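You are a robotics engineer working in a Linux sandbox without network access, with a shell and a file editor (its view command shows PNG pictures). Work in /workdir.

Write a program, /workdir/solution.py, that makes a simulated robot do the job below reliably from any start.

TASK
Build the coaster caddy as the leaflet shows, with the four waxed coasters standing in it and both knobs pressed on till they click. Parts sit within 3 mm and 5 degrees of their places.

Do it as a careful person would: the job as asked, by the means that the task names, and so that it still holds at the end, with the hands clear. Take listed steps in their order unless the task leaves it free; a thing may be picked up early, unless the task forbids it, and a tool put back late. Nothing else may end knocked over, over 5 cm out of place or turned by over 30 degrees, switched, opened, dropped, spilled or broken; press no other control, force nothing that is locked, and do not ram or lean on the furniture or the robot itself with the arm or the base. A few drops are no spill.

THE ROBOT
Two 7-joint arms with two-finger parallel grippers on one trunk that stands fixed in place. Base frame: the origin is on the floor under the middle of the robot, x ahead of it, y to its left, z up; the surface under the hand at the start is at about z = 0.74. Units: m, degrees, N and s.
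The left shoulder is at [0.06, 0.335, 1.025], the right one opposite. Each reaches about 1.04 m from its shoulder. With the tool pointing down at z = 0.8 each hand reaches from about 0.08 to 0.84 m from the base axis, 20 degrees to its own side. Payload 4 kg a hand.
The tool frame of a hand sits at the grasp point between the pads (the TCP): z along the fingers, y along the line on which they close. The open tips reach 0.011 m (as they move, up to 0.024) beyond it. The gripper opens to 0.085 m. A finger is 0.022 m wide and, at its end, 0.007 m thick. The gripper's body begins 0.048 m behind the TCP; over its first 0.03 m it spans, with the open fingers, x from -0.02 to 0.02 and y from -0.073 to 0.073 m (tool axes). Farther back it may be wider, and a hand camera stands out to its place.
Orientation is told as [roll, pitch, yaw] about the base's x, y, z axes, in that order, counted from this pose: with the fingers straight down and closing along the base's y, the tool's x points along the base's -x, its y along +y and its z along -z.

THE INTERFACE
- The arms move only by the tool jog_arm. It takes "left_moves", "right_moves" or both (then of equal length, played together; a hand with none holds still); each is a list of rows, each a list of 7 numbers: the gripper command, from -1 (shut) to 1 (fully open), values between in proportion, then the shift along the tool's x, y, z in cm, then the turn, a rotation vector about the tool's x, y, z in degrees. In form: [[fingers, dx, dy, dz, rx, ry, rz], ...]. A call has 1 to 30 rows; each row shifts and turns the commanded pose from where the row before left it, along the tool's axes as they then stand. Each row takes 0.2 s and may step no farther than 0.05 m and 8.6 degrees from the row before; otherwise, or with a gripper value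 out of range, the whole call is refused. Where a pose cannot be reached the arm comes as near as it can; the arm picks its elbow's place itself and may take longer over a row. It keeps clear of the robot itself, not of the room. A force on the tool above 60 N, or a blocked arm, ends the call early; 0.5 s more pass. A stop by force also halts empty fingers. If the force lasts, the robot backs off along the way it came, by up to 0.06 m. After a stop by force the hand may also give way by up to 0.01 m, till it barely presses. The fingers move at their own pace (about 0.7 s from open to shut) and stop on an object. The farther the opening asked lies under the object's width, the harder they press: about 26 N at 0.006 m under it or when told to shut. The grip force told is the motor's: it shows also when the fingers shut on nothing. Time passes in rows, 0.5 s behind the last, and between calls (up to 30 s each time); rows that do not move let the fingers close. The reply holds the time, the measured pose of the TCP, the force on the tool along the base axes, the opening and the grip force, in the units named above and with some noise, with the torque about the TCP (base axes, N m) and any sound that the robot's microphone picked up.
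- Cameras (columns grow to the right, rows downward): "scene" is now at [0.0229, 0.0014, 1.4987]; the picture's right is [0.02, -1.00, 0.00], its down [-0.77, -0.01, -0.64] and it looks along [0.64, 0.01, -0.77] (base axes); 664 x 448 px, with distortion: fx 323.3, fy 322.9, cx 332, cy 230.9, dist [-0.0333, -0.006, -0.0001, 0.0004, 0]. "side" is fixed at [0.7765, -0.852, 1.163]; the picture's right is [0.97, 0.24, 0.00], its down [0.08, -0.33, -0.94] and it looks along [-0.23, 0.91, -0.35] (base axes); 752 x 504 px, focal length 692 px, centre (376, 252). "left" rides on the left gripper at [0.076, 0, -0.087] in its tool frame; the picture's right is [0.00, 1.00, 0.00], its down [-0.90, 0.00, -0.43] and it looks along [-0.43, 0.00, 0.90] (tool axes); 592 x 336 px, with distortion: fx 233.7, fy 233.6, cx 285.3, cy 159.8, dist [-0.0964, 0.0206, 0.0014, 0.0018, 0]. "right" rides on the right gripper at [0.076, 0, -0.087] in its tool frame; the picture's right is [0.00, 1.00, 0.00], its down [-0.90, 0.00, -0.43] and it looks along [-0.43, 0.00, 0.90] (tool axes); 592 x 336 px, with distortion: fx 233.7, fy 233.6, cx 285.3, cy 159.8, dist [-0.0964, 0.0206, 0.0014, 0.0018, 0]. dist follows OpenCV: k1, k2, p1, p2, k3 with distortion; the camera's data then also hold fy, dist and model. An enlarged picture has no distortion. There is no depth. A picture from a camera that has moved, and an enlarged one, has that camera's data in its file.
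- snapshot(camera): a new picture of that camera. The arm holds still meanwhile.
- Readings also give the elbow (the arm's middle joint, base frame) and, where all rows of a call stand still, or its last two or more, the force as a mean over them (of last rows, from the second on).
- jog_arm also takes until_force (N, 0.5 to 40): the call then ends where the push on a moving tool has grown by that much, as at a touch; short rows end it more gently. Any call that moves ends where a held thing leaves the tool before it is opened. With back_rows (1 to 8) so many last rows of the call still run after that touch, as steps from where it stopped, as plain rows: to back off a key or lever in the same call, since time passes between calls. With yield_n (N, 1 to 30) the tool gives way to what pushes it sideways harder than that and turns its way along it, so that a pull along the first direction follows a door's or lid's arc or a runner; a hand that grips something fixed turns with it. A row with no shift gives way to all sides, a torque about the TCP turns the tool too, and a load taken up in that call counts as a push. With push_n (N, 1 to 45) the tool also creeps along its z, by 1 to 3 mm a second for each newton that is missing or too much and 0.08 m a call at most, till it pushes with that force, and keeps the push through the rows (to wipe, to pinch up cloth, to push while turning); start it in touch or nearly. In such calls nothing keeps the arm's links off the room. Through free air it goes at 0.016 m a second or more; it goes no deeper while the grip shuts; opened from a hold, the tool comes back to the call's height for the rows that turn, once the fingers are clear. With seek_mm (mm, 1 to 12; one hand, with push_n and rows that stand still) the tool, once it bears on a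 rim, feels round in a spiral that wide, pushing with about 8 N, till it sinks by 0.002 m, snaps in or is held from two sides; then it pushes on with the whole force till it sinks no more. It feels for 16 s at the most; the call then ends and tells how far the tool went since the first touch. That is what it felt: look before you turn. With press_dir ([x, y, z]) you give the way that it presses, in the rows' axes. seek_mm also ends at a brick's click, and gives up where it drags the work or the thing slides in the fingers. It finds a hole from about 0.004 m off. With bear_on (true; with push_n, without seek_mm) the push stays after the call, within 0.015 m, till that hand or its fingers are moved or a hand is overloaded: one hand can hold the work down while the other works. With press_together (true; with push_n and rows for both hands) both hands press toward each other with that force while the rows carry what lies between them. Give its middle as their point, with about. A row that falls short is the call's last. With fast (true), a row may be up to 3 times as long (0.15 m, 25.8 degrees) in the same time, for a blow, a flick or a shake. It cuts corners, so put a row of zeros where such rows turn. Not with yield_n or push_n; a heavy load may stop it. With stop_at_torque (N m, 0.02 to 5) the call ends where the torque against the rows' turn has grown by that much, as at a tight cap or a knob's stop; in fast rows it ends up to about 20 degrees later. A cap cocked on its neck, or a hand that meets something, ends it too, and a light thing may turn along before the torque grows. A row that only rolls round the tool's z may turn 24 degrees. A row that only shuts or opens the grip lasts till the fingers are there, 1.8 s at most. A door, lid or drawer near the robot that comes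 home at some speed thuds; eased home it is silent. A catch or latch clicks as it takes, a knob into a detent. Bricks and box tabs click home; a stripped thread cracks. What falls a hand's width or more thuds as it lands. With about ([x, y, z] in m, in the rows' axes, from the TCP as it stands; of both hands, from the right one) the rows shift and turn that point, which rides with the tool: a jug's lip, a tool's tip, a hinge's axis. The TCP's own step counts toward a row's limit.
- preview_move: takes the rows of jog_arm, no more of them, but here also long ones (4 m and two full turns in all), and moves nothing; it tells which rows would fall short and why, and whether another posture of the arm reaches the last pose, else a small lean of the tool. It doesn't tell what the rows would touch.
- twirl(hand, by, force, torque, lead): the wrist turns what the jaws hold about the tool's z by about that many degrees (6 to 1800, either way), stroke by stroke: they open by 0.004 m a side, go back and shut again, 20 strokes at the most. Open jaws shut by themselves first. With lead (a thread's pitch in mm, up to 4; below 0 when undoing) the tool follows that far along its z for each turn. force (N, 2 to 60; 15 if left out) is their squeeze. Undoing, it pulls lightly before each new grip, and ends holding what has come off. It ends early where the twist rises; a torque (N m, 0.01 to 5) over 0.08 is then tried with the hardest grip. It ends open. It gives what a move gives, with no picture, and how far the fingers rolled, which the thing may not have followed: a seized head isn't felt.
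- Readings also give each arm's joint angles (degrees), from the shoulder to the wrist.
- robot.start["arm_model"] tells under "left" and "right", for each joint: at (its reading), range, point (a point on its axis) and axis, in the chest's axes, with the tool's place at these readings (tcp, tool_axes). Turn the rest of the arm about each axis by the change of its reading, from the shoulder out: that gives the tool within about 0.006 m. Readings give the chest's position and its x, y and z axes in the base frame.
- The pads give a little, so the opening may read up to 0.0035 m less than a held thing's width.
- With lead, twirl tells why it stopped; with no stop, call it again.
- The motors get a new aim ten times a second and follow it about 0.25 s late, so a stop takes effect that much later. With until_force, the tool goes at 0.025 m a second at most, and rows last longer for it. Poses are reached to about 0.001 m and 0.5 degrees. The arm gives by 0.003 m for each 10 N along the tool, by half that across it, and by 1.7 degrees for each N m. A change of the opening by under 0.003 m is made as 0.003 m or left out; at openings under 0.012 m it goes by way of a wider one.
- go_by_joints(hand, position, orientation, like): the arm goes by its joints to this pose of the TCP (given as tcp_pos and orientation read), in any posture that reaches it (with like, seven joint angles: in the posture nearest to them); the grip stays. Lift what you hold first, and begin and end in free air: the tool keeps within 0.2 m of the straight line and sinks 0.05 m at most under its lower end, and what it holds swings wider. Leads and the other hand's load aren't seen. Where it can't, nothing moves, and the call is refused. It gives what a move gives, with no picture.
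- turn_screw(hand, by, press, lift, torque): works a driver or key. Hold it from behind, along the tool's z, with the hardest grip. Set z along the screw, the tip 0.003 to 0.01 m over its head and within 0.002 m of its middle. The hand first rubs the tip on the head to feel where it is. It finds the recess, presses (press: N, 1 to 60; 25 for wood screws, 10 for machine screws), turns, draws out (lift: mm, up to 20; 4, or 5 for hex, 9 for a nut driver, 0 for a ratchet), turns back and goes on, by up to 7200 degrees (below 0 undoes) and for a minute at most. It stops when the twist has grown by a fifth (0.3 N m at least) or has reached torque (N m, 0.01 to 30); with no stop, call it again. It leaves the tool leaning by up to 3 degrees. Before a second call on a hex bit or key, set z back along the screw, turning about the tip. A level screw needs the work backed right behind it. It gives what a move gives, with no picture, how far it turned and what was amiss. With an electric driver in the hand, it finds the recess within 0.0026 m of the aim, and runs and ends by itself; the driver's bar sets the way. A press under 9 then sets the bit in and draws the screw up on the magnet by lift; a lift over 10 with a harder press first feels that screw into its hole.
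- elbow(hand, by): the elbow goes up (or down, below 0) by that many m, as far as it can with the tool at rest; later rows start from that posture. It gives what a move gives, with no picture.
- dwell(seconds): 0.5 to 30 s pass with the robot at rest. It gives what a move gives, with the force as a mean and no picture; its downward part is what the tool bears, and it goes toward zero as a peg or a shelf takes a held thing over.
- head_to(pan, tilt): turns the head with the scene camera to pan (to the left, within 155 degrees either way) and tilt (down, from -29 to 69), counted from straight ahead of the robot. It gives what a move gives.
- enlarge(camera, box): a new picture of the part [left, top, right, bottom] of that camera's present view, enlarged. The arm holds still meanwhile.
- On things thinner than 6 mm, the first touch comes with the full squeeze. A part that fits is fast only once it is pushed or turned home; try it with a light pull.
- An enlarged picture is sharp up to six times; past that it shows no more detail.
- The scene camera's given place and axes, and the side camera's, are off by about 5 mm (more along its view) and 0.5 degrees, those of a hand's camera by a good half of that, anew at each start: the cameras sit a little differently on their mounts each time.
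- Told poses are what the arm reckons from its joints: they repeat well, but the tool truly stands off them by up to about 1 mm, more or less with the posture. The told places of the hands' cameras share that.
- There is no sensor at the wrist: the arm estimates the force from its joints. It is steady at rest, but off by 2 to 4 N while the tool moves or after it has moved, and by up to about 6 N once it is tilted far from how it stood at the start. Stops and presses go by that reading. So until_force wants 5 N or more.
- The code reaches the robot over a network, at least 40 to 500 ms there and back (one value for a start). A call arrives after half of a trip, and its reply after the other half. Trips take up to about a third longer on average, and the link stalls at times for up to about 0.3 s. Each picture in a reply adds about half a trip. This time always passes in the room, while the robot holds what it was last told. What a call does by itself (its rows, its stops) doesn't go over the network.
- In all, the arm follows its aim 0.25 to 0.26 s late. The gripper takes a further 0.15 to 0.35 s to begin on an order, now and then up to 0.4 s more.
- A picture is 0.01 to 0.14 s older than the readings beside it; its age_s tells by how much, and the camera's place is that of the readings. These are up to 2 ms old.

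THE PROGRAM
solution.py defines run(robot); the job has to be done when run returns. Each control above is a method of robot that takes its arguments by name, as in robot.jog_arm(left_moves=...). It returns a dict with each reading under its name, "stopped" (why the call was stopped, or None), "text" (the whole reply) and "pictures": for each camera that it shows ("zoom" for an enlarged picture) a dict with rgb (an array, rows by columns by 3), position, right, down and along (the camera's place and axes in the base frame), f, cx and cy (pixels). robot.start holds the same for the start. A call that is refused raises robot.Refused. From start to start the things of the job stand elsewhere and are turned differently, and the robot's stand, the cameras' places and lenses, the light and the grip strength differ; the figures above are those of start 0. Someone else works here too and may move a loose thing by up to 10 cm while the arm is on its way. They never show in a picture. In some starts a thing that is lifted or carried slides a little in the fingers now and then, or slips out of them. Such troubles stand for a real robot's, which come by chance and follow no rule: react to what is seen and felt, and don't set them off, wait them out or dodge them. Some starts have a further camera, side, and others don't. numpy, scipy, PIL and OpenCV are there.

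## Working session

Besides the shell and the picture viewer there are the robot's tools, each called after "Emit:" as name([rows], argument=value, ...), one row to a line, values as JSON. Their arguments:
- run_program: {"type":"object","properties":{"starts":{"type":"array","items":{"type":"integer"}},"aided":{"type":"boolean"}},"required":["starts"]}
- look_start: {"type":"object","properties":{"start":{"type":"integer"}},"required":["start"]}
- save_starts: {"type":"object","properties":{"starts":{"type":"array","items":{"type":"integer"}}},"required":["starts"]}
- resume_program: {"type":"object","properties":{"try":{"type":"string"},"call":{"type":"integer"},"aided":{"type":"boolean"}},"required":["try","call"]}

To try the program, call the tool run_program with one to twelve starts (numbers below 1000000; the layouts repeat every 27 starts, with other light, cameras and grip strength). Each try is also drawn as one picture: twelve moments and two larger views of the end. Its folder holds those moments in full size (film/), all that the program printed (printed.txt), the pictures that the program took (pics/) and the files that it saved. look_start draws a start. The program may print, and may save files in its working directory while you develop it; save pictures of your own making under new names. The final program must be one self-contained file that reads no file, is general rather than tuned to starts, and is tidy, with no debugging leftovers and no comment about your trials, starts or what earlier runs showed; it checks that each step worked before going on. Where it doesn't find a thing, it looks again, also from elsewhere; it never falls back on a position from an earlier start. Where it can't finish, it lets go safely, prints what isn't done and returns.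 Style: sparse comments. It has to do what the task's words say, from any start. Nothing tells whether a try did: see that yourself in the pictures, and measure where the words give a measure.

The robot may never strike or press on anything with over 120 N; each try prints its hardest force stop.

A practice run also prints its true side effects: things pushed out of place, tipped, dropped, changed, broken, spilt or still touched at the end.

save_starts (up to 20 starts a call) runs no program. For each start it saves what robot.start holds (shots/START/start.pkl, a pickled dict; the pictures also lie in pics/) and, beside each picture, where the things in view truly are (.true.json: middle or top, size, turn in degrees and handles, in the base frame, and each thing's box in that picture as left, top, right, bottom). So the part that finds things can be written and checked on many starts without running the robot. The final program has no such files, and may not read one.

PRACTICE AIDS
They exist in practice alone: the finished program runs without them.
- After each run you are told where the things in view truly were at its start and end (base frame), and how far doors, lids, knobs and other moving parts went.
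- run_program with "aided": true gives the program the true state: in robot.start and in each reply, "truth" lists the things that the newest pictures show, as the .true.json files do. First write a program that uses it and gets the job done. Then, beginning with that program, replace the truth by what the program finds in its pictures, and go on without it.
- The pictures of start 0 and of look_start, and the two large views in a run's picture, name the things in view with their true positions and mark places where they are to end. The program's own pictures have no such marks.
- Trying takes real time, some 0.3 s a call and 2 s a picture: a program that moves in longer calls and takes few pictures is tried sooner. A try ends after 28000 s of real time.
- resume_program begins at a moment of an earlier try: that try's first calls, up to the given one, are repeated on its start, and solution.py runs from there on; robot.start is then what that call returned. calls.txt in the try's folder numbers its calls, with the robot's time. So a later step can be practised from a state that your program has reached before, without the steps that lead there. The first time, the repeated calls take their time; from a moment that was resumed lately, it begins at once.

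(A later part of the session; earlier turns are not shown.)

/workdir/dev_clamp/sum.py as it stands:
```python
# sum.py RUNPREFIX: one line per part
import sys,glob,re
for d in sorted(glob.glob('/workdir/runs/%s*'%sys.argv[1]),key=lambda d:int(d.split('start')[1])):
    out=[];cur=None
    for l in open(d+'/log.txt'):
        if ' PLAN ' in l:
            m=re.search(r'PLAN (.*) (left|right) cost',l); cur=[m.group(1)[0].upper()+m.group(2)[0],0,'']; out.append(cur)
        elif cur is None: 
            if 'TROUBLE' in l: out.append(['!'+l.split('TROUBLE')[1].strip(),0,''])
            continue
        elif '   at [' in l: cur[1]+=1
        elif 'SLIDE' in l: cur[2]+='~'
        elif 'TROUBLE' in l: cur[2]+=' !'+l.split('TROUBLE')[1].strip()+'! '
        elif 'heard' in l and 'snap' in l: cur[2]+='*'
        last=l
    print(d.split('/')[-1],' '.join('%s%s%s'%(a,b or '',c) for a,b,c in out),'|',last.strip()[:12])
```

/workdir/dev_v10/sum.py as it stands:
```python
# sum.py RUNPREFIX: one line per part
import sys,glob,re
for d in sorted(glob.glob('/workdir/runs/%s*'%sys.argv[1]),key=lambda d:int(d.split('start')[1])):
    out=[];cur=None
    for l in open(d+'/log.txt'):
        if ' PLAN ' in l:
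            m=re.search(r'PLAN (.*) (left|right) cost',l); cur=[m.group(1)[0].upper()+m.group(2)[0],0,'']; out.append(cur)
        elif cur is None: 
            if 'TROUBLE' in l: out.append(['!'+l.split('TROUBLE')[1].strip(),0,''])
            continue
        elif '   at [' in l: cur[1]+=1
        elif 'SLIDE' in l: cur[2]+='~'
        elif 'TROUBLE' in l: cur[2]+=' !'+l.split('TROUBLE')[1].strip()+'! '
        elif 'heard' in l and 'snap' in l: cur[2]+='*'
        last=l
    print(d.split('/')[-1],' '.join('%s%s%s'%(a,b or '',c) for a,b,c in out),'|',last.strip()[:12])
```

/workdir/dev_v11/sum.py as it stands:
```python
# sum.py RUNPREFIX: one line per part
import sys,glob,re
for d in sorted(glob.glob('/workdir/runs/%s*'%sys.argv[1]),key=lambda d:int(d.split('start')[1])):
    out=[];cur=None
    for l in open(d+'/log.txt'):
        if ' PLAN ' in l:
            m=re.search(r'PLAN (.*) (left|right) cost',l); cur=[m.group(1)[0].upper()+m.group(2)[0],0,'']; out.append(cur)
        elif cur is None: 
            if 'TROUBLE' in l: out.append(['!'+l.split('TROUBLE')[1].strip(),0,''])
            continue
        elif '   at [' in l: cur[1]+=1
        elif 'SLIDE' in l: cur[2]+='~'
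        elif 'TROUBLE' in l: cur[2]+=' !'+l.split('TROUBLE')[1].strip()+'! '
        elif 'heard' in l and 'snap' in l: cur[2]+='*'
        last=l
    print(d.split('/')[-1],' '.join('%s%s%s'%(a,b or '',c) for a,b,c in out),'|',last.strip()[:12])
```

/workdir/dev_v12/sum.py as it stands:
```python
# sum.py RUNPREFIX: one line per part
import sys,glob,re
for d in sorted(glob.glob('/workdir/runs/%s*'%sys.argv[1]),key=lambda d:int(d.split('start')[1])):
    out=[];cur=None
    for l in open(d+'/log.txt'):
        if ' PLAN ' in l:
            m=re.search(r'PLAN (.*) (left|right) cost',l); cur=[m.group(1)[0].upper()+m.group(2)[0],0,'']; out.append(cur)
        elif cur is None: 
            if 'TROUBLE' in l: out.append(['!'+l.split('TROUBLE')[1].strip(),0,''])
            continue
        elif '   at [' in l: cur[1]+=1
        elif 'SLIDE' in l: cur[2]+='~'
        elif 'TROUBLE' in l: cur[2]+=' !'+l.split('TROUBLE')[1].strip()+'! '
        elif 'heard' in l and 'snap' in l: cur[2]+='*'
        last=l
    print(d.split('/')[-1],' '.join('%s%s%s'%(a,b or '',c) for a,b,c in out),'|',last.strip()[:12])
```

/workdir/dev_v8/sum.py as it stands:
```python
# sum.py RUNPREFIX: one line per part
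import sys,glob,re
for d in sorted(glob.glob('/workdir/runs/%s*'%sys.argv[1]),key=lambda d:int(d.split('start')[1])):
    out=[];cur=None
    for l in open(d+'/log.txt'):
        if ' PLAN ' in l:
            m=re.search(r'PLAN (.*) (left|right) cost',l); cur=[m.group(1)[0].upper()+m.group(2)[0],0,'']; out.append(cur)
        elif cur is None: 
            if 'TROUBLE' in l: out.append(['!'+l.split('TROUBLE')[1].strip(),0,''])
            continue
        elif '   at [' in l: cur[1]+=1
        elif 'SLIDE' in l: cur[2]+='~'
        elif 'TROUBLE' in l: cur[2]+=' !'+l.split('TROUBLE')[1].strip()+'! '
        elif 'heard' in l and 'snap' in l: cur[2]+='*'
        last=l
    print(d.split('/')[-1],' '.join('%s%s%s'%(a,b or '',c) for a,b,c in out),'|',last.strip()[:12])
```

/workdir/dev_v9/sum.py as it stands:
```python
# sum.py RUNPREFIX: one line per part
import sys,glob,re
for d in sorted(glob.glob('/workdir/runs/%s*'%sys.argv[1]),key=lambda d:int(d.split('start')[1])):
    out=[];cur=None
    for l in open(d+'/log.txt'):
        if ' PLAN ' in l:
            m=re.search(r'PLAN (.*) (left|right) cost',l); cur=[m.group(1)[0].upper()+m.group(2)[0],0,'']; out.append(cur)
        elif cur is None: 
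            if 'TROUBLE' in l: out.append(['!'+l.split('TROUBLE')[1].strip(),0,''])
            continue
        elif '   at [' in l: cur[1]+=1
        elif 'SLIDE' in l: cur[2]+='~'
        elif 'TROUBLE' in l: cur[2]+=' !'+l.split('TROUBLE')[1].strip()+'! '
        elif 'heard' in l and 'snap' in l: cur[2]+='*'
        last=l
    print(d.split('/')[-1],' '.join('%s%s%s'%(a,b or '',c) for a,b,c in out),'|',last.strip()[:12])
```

```bash
cd /workdir; python3 dev/sum.py 068 | cut -c1-600; grep -n "PLAN\|TROUBLE\|LOCATED\|STATE\|NOTE proud" runs/068_start218/log.txt | cut -c1-230 | head -70
```

```text
068_start212 Er2 Er2 Rr2 Rr2 Cr4 Cr~ !the coaster slid in the fingers!  Cr4 Cr4 Cr6 Hr2 Kr2* Kl2* | 1069 end
068_start213 Er2 Er2 Rr2 Rr2 Cr4 Cr4 Cr4 Cr5 Hr2 Kl2* Kl2* | 879 end
068_start214 Er2 Er2 Rr2 Rr2 Cr4 Cr4 Cr4 Cr4 Hr2 Kr2* Kr3* | 823 end
068_start215 Er2 Er2 Rr2 Rr2 Cr~ !the coaster slid in the fingers!  Cr4 !the coaster doesn't sit right!  Cr4 Cr4 Cr~ !the coaster slid in the fingers!  Cr4 Hr2 Kl2* Kl2* | 1057 end
068_start216 Er2 Er2 Rr2 Rl2 Cl4 Cl4 Cr5 !the coaster doesn't sit right!  Cr5 Hl2 Kl2* Kl Kl Kr2* | 1089 end
068_start217 Er23~ !the end piece slid in the fingers!  Er !the end piece slipped out!  Er2 Er2 Rr2 Rr2 Cr4 Cr~ !the coaster slid in the fingers!  Cr8 Cr !the coaster slipped out!  Cl Cl Cl Cl4 Cr4 Hr2 Kr5* Kr !the right hand was stopped: stopped in row 27 (right hand): the force on the tool changed by as much as was asked; the commanded pose now lies on the row's line, as far along as the tool got!  Kr4* | 1351 end
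068_start218 Er !the end piece slipped out!  El El El2 Er2 Rr2 Rl2 !the left hand was stopped: the pose is out of reach!  Rl2 !the left hand was stopped: the pose is out of reach!  Rl2 !the left hand was stopped: the pose is out of reach!  Rl2 !the left hand was stopped: the pose is out of reach!  Rl~ !the rail slid in the fingers!  Rl2 !the left hand was stopped: the pose is out of reach!  Rl2 !the left hand was stopped: the pose is out of reach!  Rl2 !the left hand was stopped: the pose is out of reach!  Rl2 !the left hand was stopped: the pose is out of reach!  Rl2 !the left hand was stoppe
068_start219 Er2 Er2 Rr2 Rr2 Cr4 Cr4 Cr4 Cl4 Hl2 Kl6* Kr2* | 867 end
068_start220 Er2 Er2 Rr2 Rr2 Cr4 Cr4 Cr4 Cr7 Hr2 Kr2* Kr2* | 932 end
068_start221 Er2 Er3 Rr2 Rr2 Cr4 Cr4 Cr4 Cl4 Hl2 Kl !the fingers didn't close on the knob!  Kl2* Kr3* | 954 end
068_start222 Er2 Er2 Rr2 Rr2 Cl4 Cl4 Cl4 Cl5 Hr2 Kr2* Kr2* | 829 end
068_start223 Er2 Er2 Rr2 Rr2 Cr5 Cr4 Cr4 Cr4 Hr2 Kr2* Kr2* | 808 end
7:  25 STATE at call 5
9:  32 PLAN end piece Grip right cost 1.65 part (768.9 -96.2 760.0 | [ 0.   0.  45.3]) grip (-1.5 0.0 121.3 | [  0.  22. 180.]) rock 0 seat (66.0 0.0 0.0 | [  0.   0. -90.]) 0
31:  68 TROUBLE the end piece slipped out
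64: 135 LOCATED end piece True loose [('(726.6 30.7 766.0 | [  90.     0.  -107.4])', array([659.6,  51.7, 766. ]))] fitted 0
66: 135 STATE at call 47
68: 142 PLAN end piece Grip left cost 8.11 part (726.6 30.7 766.0 | [  90.     0.  -107.4]) grip (0.0 21.3 134.0 | [-0. 60. 90.]) rock 0 seat (66.0 0.0 0.0 | [  0.   0. -90.]) 0
82: 149 STATE at call 53
84: 151 PLAN end piece Grip left cost 1.21 part (726.1 31.3 766.0 | [  90.    -0.  -107.4]) grip (-0.0 21.1 -8.1 | [ 0. 78. 90.]) rock 0 seat False 0.0
103: 194 STATE at call 70
105: 197 PLAN end piece Grip left cost 3.70 part (382.6 165.6 746.0 | [ 90.    0.  -45.2]) grip (0.0 21.3 134.0 | [  0. -60. -90.]) rock 0 seat (66.0 0.0 0.0 | [  0.   0. -90.]) 0
140: 257 STATE at call 96
146: 267 PLAN end piece Grip right cost 1.88 part (827.9 -142.4 760.0 | [ 0.   0.  45.1]) grip (-2.1 0.0 119.4 | [  0.  32. 180.]) rock 0 seat (-66.0 0.0 0.0 | [  0.   0. -90.]) 0
178: 325 STATE at call 123
180: 327 PLAN rail Grip right cost 0.31 part (485.0 0.1 740.0 | [  0.    0.  125.1]) grip (0.0 0.0 29.0 | [  0.   0. 180.]) rock 0 seat (0.0 55.0 16.0 | [0. 0. 0.]) 0
226: 404 NOTE proud -1.0
229: 407 STATE at call 160
239: 429 PLAN rail Grip left cost 1.11 part (429.7 -32.9 740.0 | [  0.    0.  141.4]) grip (0.0 0.0 29.0 | [0. 0. 0.]) rock 0 seat (0.0 -55.0 16.0 | [0. 0. 0.]) 0
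269: 483 TROUBLE the left hand was stopped: the pose is out of reach
300: 533 LOCATED rail True loose [('(675.3 113.0 782.3 | [ -0.3  -0.3 134.6])', array([675.3, 112.9, 793.3]))] fitted 3
302: 533 STATE at call 221
304: 539 PLAN rail Grip left cost 0.66 part (675.3 113.0 782.3 | [ -0.3  -0.3 134.6]) grip (25.0 0.0 29.0 | [0. 0. 0.]) rock 0 seat (0.0 -55.0 16.0 | [0. 0. 0.]) 0
335: 589 TROUBLE the left hand was stopped: the pose is out of reach
366: 650 LOCATED rail True loose [('(676.0 112.4 782.5 | [  0.2   0.4 -45.4])', array([676. , 112.3, 793.5]))] fitted 3
368: 650 STATE at call 273
370: 656 PLAN rail Grip left cost 0.26 part (676.0 112.4 782.5 | [  0.2   0.4 -45.4]) grip (0.0 0.0 29.0 | [  0.   0. 180.]) rock 0 seat (0.0 -55.0 16.0 | [  0.   0. 180.]) 0
401: 704 TROUBLE the left hand was stopped: the pose is out of reach
432: 752 LOCATED rail True loose [('(675.2 113.4 782.4 | [  0.6   0.2 -45.6])', array([675.1, 113.3, 793.4]))] fitted 3
434: 752 STATE at call 325
436: 757 PLAN rail Grip left cost 0.58 part (675.2 113.4 782.4 | [  0.6   0.2 -45.6]) grip (-25.0 0.0 29.0 | [  0.   0. 180.]) rock 0 seat (0.0 -55.0 16.0 | [  0.   0. 180.]) 0
468: 800 TROUBLE the left hand was stopped: the pose is out of reach
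499: 849 LOCATED rail True loose [('(674.6 112.6 782.2 | [ -0.5   0.  -45.7])', array([674.7, 112.7, 793.2]))] fitted 3
501: 849 STATE at call 378
503: 855 PLAN rail Grip left cost 0.78 part (674.6 112.6 782.2 | [ -0.5   0.  -45.7]) grip (-4.4 0.0 30.1 | [  0.  12. 180.]) rock 0 seat (0.0 -55.0 16.0 | [  0.   0. 180.]) 0
524: 878 TROUBLE the rail slid in the fingers
532: 901 STATE at call 400
534: 905 PLAN rail Grip left cost 1.29 part (530.2 -54.2 740.0 | [  0.    0.  -75.2]) grip (0.0 0.0 29.0 | [  0.   0. 180.]) rock 0 seat (0.0 -55.0 16.0 | [  0.   0. 180.]) 0
568: 945 TROUBLE the left hand was stopped: the pose is out of reach
599: 984 LOCATED rail True loose [('(674.8 111.2 782.5 | [  0.1  -0.  134.4])', array([674.8, 111.2, 793.5]))] fitted 3
601: 984 STATE at call 453
603: 988 PLAN rail Grip left cost 0.75 part (674.8 111.2 782.5 | [  0.1  -0.  134.4]) grip (4.4 0.0 30.1 | [ 0. 12.  0.]) rock 0 seat (0.0 -55.0 16.0 | [0. 0. 0.]) 0
636:1026 TROUBLE the left hand was stopped: the pose is out of reach
667:1068 LOCATED rail True loose [('(674.8 111.2 782.2 | [  0.2   0.1 -45.6])', array([674.8, 111.1, 793.2]))] fitted 3
669:1068 STATE at call 505
671:1073 PLAN rail Grip left cost 1.18 part (674.8 111.2 782.2 | [  0.2   0.1 -45.6]) grip (20.6 -0.0 30.1 | [  0.  12. 180.]) rock 0 seat (0.0 -55.0 16.0 | [  0.   0. 180.]) 0
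707:1116 TROUBLE the left hand was stopped: the pose is out of reach
738:1154 LOCATED rail True loose [('(674.6 112.0 782.2 | [ -0.4   0.1 -45.8])', array([674.7, 112. , 793.2]))] fitted 3
740:1154 STATE at call 558
742:1158 PLAN rail Grip left cost 1.28 part (674.6 112.0 782.2 | [ -0.4   0.1 -45.8]) grip (0.0 0.0 30.9 | [  0.   0. 180.]) rock 9 seat (0.0 -55.0 16.0 | [  0.   0. 180.]) 0
773:1188 TROUBLE the left hand was stopped: the pose is out of reach
804:1221 LOCATED rail True loose [('(676.4 111.7 782.1 | [  0.3   0.3 -46. ])', array([676.4, 111.6, 793.1]))] fitted 3
806:1221 STATE at call 610
808:1225 PLAN rail Grip left cost 1.33 part (676.4 111.7 782.1 | [  0.3   0.3 -46. ]) grip (-25.0 0.0 29.0 | [  0.   0. 180.]) rock 0 seat (0.0 -55.0 16.0 | [  0.   0. 180.]) 0
840:1256 TROUBLE the left hand was stopped: the pose is out of reach
871:1289 LOCATED rail True loose [('(675.9 111.5 782.2 | [  0.3  -0.4 134.2])', array([676. , 111.5, 793.2]))] fitted 3
873:1289 STATE at call 663
875:1293 PLAN rail Grip left cost 0.97 part (675.9 111.5 782.2 | [  0.3  -0.4 134.2]) grip (0.0 0.0 29.0 | [0. 0. 0.]) rock 0 seat (0.0 -55.0 16.0 | [0. 0. 0.]) 0
906:1320 TROUBLE the left hand was stopped: the pose is out of reach
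937:1352 LOCATED rail True loose [('(675.1 111.2 782.4 | [  0.4   0.1 -45.9])', array([675.1, 111.1, 793.4]))] fitted 3
939:1352 STATE at call 715
941:1357 PLAN rail Grip left cost 1.43 part (675.1 111.2 782.4 | [  0.4   0.1 -45.9]) grip (25.0 -0.0 29.0 | [  0.   0. 180.]) rock 0 seat (0.0 -55.0 16.0 | [  0.   0. 180.]) 0
975:1388 TROUBLE the left hand was stopped: the pose is out of reach
1006:1424 LOCATED rail True loose [('(674.9 110.6 782.3 | [ -0.2   0.3 -45.9])', array([675. , 110.6, 793.3]))] fitted 3
1008:1424 STATE at call 768
1010:1429 PLAN rail Grip left cost 1.58 part (674.9 110.6 782.3 | [ -0.2   0.3 -45.9]) grip (-4.4 0.0 30.1 | [  0. -12.   0.]) rock 0 seat (0.0 -55.0 16.0 | [  0.   0. 180.]) 0
1046:1460 TROUBLE the left hand was stopped: the pose is out of reach
1077:1500 LOCATED rail True loose [('(675.3 110.0 782.3 | [  0.1  -0.3 133.9])', array([675.3, 110. , 793.3]))] fitted 3
1079:1500 STATE at call 821
1081:1504 PLAN rail Grip left cost 1.26 part (675.3 110.0 782.3 | [  0.1  -0.3 133.9]) grip (-20.6 0.0 30.1 | [ 0. 12.  0.]) rock 0 seat (0.0 -55.0 16.0 | [0. 0. 0.]) 0
1117:1537 TROUBLE the left hand was stopped: the pose is out of reach
1148:1573 LOCATED rail True loose [('(675.1 110.9 782.6 | [  0.3  -0.4 133.8])', array([675.2, 110.9, 793.6]))] fitted 3
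```

```bash
cd /workdir && sed -n 228,272p runs/068_start218/log.txt | cut -c1-330; sed -n 303,336p runs/068_start218/log.txt | cut -c1-330 | grep -v "fit\|preview"
```

```text
 407 NOTE touch True
 407 STATE at call 160
 409   #161 preview every row is in reach
 410   #162 t322 r 2  [0.5949, 0.0384, 0.8906] [-0.3, -0.1, -45.2] F [-0.3, -1.6, -0.8] w 0.0 J [ 30  56 -14  47  12  78  95]  
 416   #163 t328 r 27  [0.1465, -0.7205, 1.0787] [0.4, 0.0, -126.9] F [-1.1, -1.5, 0.1] w 0.0852 J [-52  13  34  88  -7  81 139]  
 417   #164 t329 r 1  [0.1293, -0.7498, 1.0799] [0.2, 0.2, -130.1] F [0.5, -2.1, 1.4] w 0.0852 J [-56  17  35  83 -10  84 141]  
 418   #165 t330 l 1  [0.126, 0.7215, 1.1097] [0.1, -0.2, 129.9] F [1.5, -0.4, 0.5] w 0.0848 J [-123   52 -113   81   53  114   76]  
 420   #166 t332 l 1  [0.1252, 0.7215, 1.1107] [0.1, 0.0, 129.8] F [1.5, -0.8, 0.3] w 0.0848 J [-124   51 -112   80   52  113   78]  
 424   #167 t337 l 18  [0.4692, 0.2206, 1.1403] [0.0, -0.2, 149.8] F [0.2, -1.5, 0.7] w 0.0848 J [-23  26 -65  70  24  98  -6]  
 428 NOTE home left [13.2, 15.3, -2.6, 71.4, 0.9, 93.4, 14.4] None (469.6 220.1 1139.9 | [-179.8    0.1  -30.1])
 429   #169 preview every row is in reach
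 429 PLAN rail Grip left cost 1.11 part (429.7 -32.9 740.0 | [  0.    0.  141.4]) grip (0.0 0.0 29.0 | [0. 0. 0.]) rock 0 seat (0.0 -55.0 16.0 | [0. 0. 0.]) 0
 429   #170 preview every row is in reach
 430   #171 t343 l 1  [0.4696, 0.22, 1.14] [-0.2, -0.1, 149.9] F [0.1, -0.6, -0.1] w 0.0848 J [13 15 -3 71  1 93 14]  
 433   #172 t346 l 12  [0.4301, -0.034, 0.8557] [0.1, 0.2, 141.7] F [-0.7, -0.4, 1.1] w 0.0848 J [ 40  39  -7  87   5  54 -10]  
 435   #174 snapshot left
 435     fit check_base sup 0.95 m 0.69 n 235 chg [-0.03  0.41  0.6  -0.09 -0.32 -0.11] (633.5 76.8 760.6 | [-0.1 -0.3 -0.1])
 436     fit check_part sup 1.00 m 0.92 n 90 chg [ 0.43  1.18 -0.71 -0.05 -0.08 -0.07] (430.1 -31.7 739.3 | [-0.1 -0.1 -0.1])
 436     fit check_part sup 1.00 m 0.92 n 90 chg [ 0.42 -0.82 -0.71 -0.05 -0.08 -0.07] (430.1 -31.7 739.3 | [-0.  -0.1 -0.1])
 437   #175 t350 l 4  [0.4305, -0.0329, 0.856] [0.2, 0.3, 141.2] F [-0.7, -0.6, -0.2] w 0.0257 J [ 40  39  -7  87   5  53 -10]  
 441   #176 t354 l 18 {'until_force': 10} [0.4299, -0.0322, 0.7689] [0.2, 0.2, 141.2] F [-0.1, -1.1, 0.5] w 0.0257 J [ 40  47  -6  91   6  42 -10]  
 442   #177 t356 l 2  [0.4304, -0.0323, 0.7695] [-0.2, 0.0, 141.2] F [0.0, -0.9, 0.5] w 0.01 J [ 41  47  -6  91   6  42 -11]  
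 446   #179 snapshot left
 446 NOTE pushes [(-1, '(738.0 49.4 811.0 | [  0.    0.  134.7])')]
 455   #180 t364 l 27  [0.6198, 0.0703, 0.961] [0.1, -0.2, 134.8] F [-0.3, -0.8, 0.0] w 0.01 J [21 47 -9 51  7 83 17]  
 458   #181 t366 l 7  [0.6766, 0.1123, 0.9264] [-0.1, 0.2, 134.8] F [-0.2, 0.0, 0.7] w 0.01 J [17 54 -8 42  7 83 23]  
 464   #182 t370 l 17 {'until_force': 9} [0.6757, 0.1115, 0.8434] [-0.1, 0.1, 134.7] F [0.3, -1.6, -0.4] w 0.01 J [16 58 -8 51  7 72 22]  
 466   #184 snapshot left
 466     held [ 1 ] weight 2.01
 466     fit sight sup 0.96 m 0.78 n 70 chg [-0.    0.07  0.    0.01  0.    0.09] (675.7 111.4 843.8 | [-179.8   -0.1  -45.4])
 466     fit check_base sup 0.95 m 0.70 n 423 chg [ 0.26 -0.06 -0.9  -0.35 -0.26 -0.15] (633.8 76.7 759.1 | [-0.4 -0.3 -0.1])
 469   #185 t374 l 7 {'until_force': 7} [0.6766, 0.1109, 0.8286] [-0.1, 0.1, 134.7] F [0.1, -0.9, 0.3] w 0.01 J [16 59 -8 52  7 70 22]  
 469       at [-1.14  0.53] h 15.1
 474   #186 t379 l 19 {'until_force': 7} [0.6761, 0.1121, 0.8136] [-0.1, 0.0, 134.7] F [0.0, -0.5, 1.4] w 0.01 J [16 60 -8 52  8 68 22] STOP stopped in row 19 (left hand): F
 474       at [0.11 0.04] h 0.1
 477   #187 t380 l 2  [0.6761, 0.1121, 0.8136] [-0.1, 0.0, 134.7] F [0.2, -0.7, 0.7] w 0.0219 J [16 60 -8 52  8 68 22]  
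 479   #188 t383 l 9  [0.6762, 0.112, 0.8838] [-0.2, 0.1, 134.7] F [0.1, -1.2, 0.1] w 0.0219 J [16 56 -8 47  7 77 22]  
 479   #189 preview left hand would fall short: row 7, 8 (row 7: joint 4 at its end (1 is at the shoulder); short by 0.025 m and 0.0 degrees; no clear posture reaches the last pose
 480   #190 preview left hand would fall short: row 7, 8, 9 (row 7: joint 4 at its end (1 is at the shoulder); short by 0.013 m and 0.0 degrees; no clear posture reaches the last p
 481   #191 t385 l 5  [0.6765, 0.1126, 0.9653] [-0.1, 0.0, 134.7] F [-0.7, -0.6, -1.0] w 0.0219 J [17 54 -8 36  7 90 24]  
 483   #192 t387 l 3  [0.7056, 0.0817, 0.966] [-0.1, 0.1, 134.6] F [0.4, -0.2, 0.7] w 0.0 J [ 21  69  -7   3   7 108  24]  left hand out of reach, approached as far as the arm can: row 2 (row 2: joint 4 at its end (1 is at the shoulder); short by 0.025 m and 0.0 degrees)
 483 TROUBLE the left hand was stopped: the pose is out of reach
 484   #193 t389 l 1  [0.6788, 0.0926, 0.9939] [-0.1, 0.2, 134.6] F [0.1, 0.2, 0.3] w 0.0 J [19 57 -8 25  7 98 23]  
 485   #194 t390 l 1  [0.679, 0.0924, 1.0111] [-0.1, 0.2, 134.6] F [0.1, -0.6, 0.4] w 0.0 J [ 20  58  -8  19   7 103  23]  
 487   #195 t392 l 9  [0.4704, 0.2207, 1.1403] [0.2, 0.0, 149.9] F [1.7, -1.6, 0.1] w 0.0 J [ 9 16 -8 71  2 94 14]  
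 539 PLAN rail Grip left cost 0.66 part (675.3 113.0 782.3 | [ -0.3  -0.3 134.6]) grip (25.0 0.0 29.0 | [0. 0. 0.]) rock 0 seat (0.0 -55.0 16.0 | [0. 0. 0.]) 0
 540   #224 t440 l 1  [0.6043, 0.1826, 0.9634] [0.3, -29.8, -44.2] F [-0.3, -2.2, 1.3] w 0.0852 J [  25   26   27  100  -48   43 -105]  
 546   #225 t447 l 27  [0.6577, 0.13, 0.931] [-0.3, -0.4, 134.6] F [0.0, -1.3, 0.0] w 0.0852 J [18 50 -1 50  2 80 26]  
 549   #227 snapshot left
 551   #228 t451 l 4  [0.6578, 0.1292, 0.9316] [-0.3, -0.4, 134.2] F [-0.2, -0.5, 0.0] w 0.0264 J [18 50 -1 50  2 80 26]  
 555   #229 t456 l 25 {'until_force': 10} [0.6584, 0.1294, 0.8115] [-0.3, -0.4, 134.3] F [0.1, -0.7, 0.7] w 0.0264 J [18 56 -2 60  2 64 26]  
 557   #230 t458 l 2  [0.6586, 0.1296, 0.8116] [-0.3, -0.4, 134.3] F [0.4, -0.2, 0.7] w 0.01 J [18 56 -2 60  2 64 26]  
 560   #232 snapshot left
 561 NOTE pushes [(-1, '(738.8 49.2 811.0 | [  0.    0.  134.8])')]
 564   #233 t462 l 8  [0.6594, 0.1293, 0.8528] [-0.3, -0.4, 134.3] F [-0.3, -1.2, -0.4] w 0.01 J [18 54 -2 57  2 70 26]  
 566   #234 t464 l 3 {'until_force': 9} [0.6587, 0.1301, 0.8433] [0.1, -0.1, 134.8] F [-0.4, -1.1, 0.5] w 0.01 J [18 54 -2 58  2 68 26]  
 569   #236 snapshot left
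 569     held [ 1 ] weight 2.04
 572   #237 t468 l 7 {'until_force': 7} [0.6585, 0.129, 0.8283] [0.1, -0.1, 134.7] F [-0.3, -0.9, 0.3] w 0.01 J [18 55 -2 59  2 66 26]  
 572       at [-0.41  0.41] h 15.2
 578   #238 t472 l 19 {'until_force': 7} [0.6589, 0.1298, 0.8115] [0.0, -0.3, 134.8] F [-0.7, 0.5, 6.6] w 0.01 J [18 56 -2 59  2 64 26]  
 578       at [-0.02 -0.53] h -1.7
 581   #239 t474 l 2  [0.6589, 0.1298, 0.8115] [0.0, -0.4, 134.8] F [0.9, 0.1, 0.4] w 0.0219 J [18 56 -2 59  2 64 26]  
 584   #240 t477 l 9  [0.6581, 0.1302, 0.8775] [0.0, -0.4, 134.8] F [1.0, -0.9, -1.1] w 0.0219 J [18 52 -2 55  2 73 26]  
 587   #243 t479 l 4  [0.6577, 0.1302, 0.9378] [-0.1, -0.1, 134.7] F [-0.6, -0.5, 0.1] w 0.0219 J [18 50 -2 50  2 81 26]  
 589   #244 t481 l 4  [0.7082, 0.0789, 0.9592] [-0.1, 0.3, 134.7] F [-0.8, -0.1, -0.4] w 0.0 J [ 21  70   1   2  -1 108  24]  left hand out of reach, approached as far as the arm can: row 3 (row 3: joint 4 at its end (1 is at the shoulder); short by 0.021 m and 0.0 degrees)
 589 TROUBLE the left hand was stopped: the pose is out of reach
 592   #245 t483 l 1  [0.6821, 0.0896, 0.9874] [0.0, 0.3, 134.7] F [-0.5, 0.2, 0.4] w 0.0 J [21 57  1 24 -1 98 24]  
```

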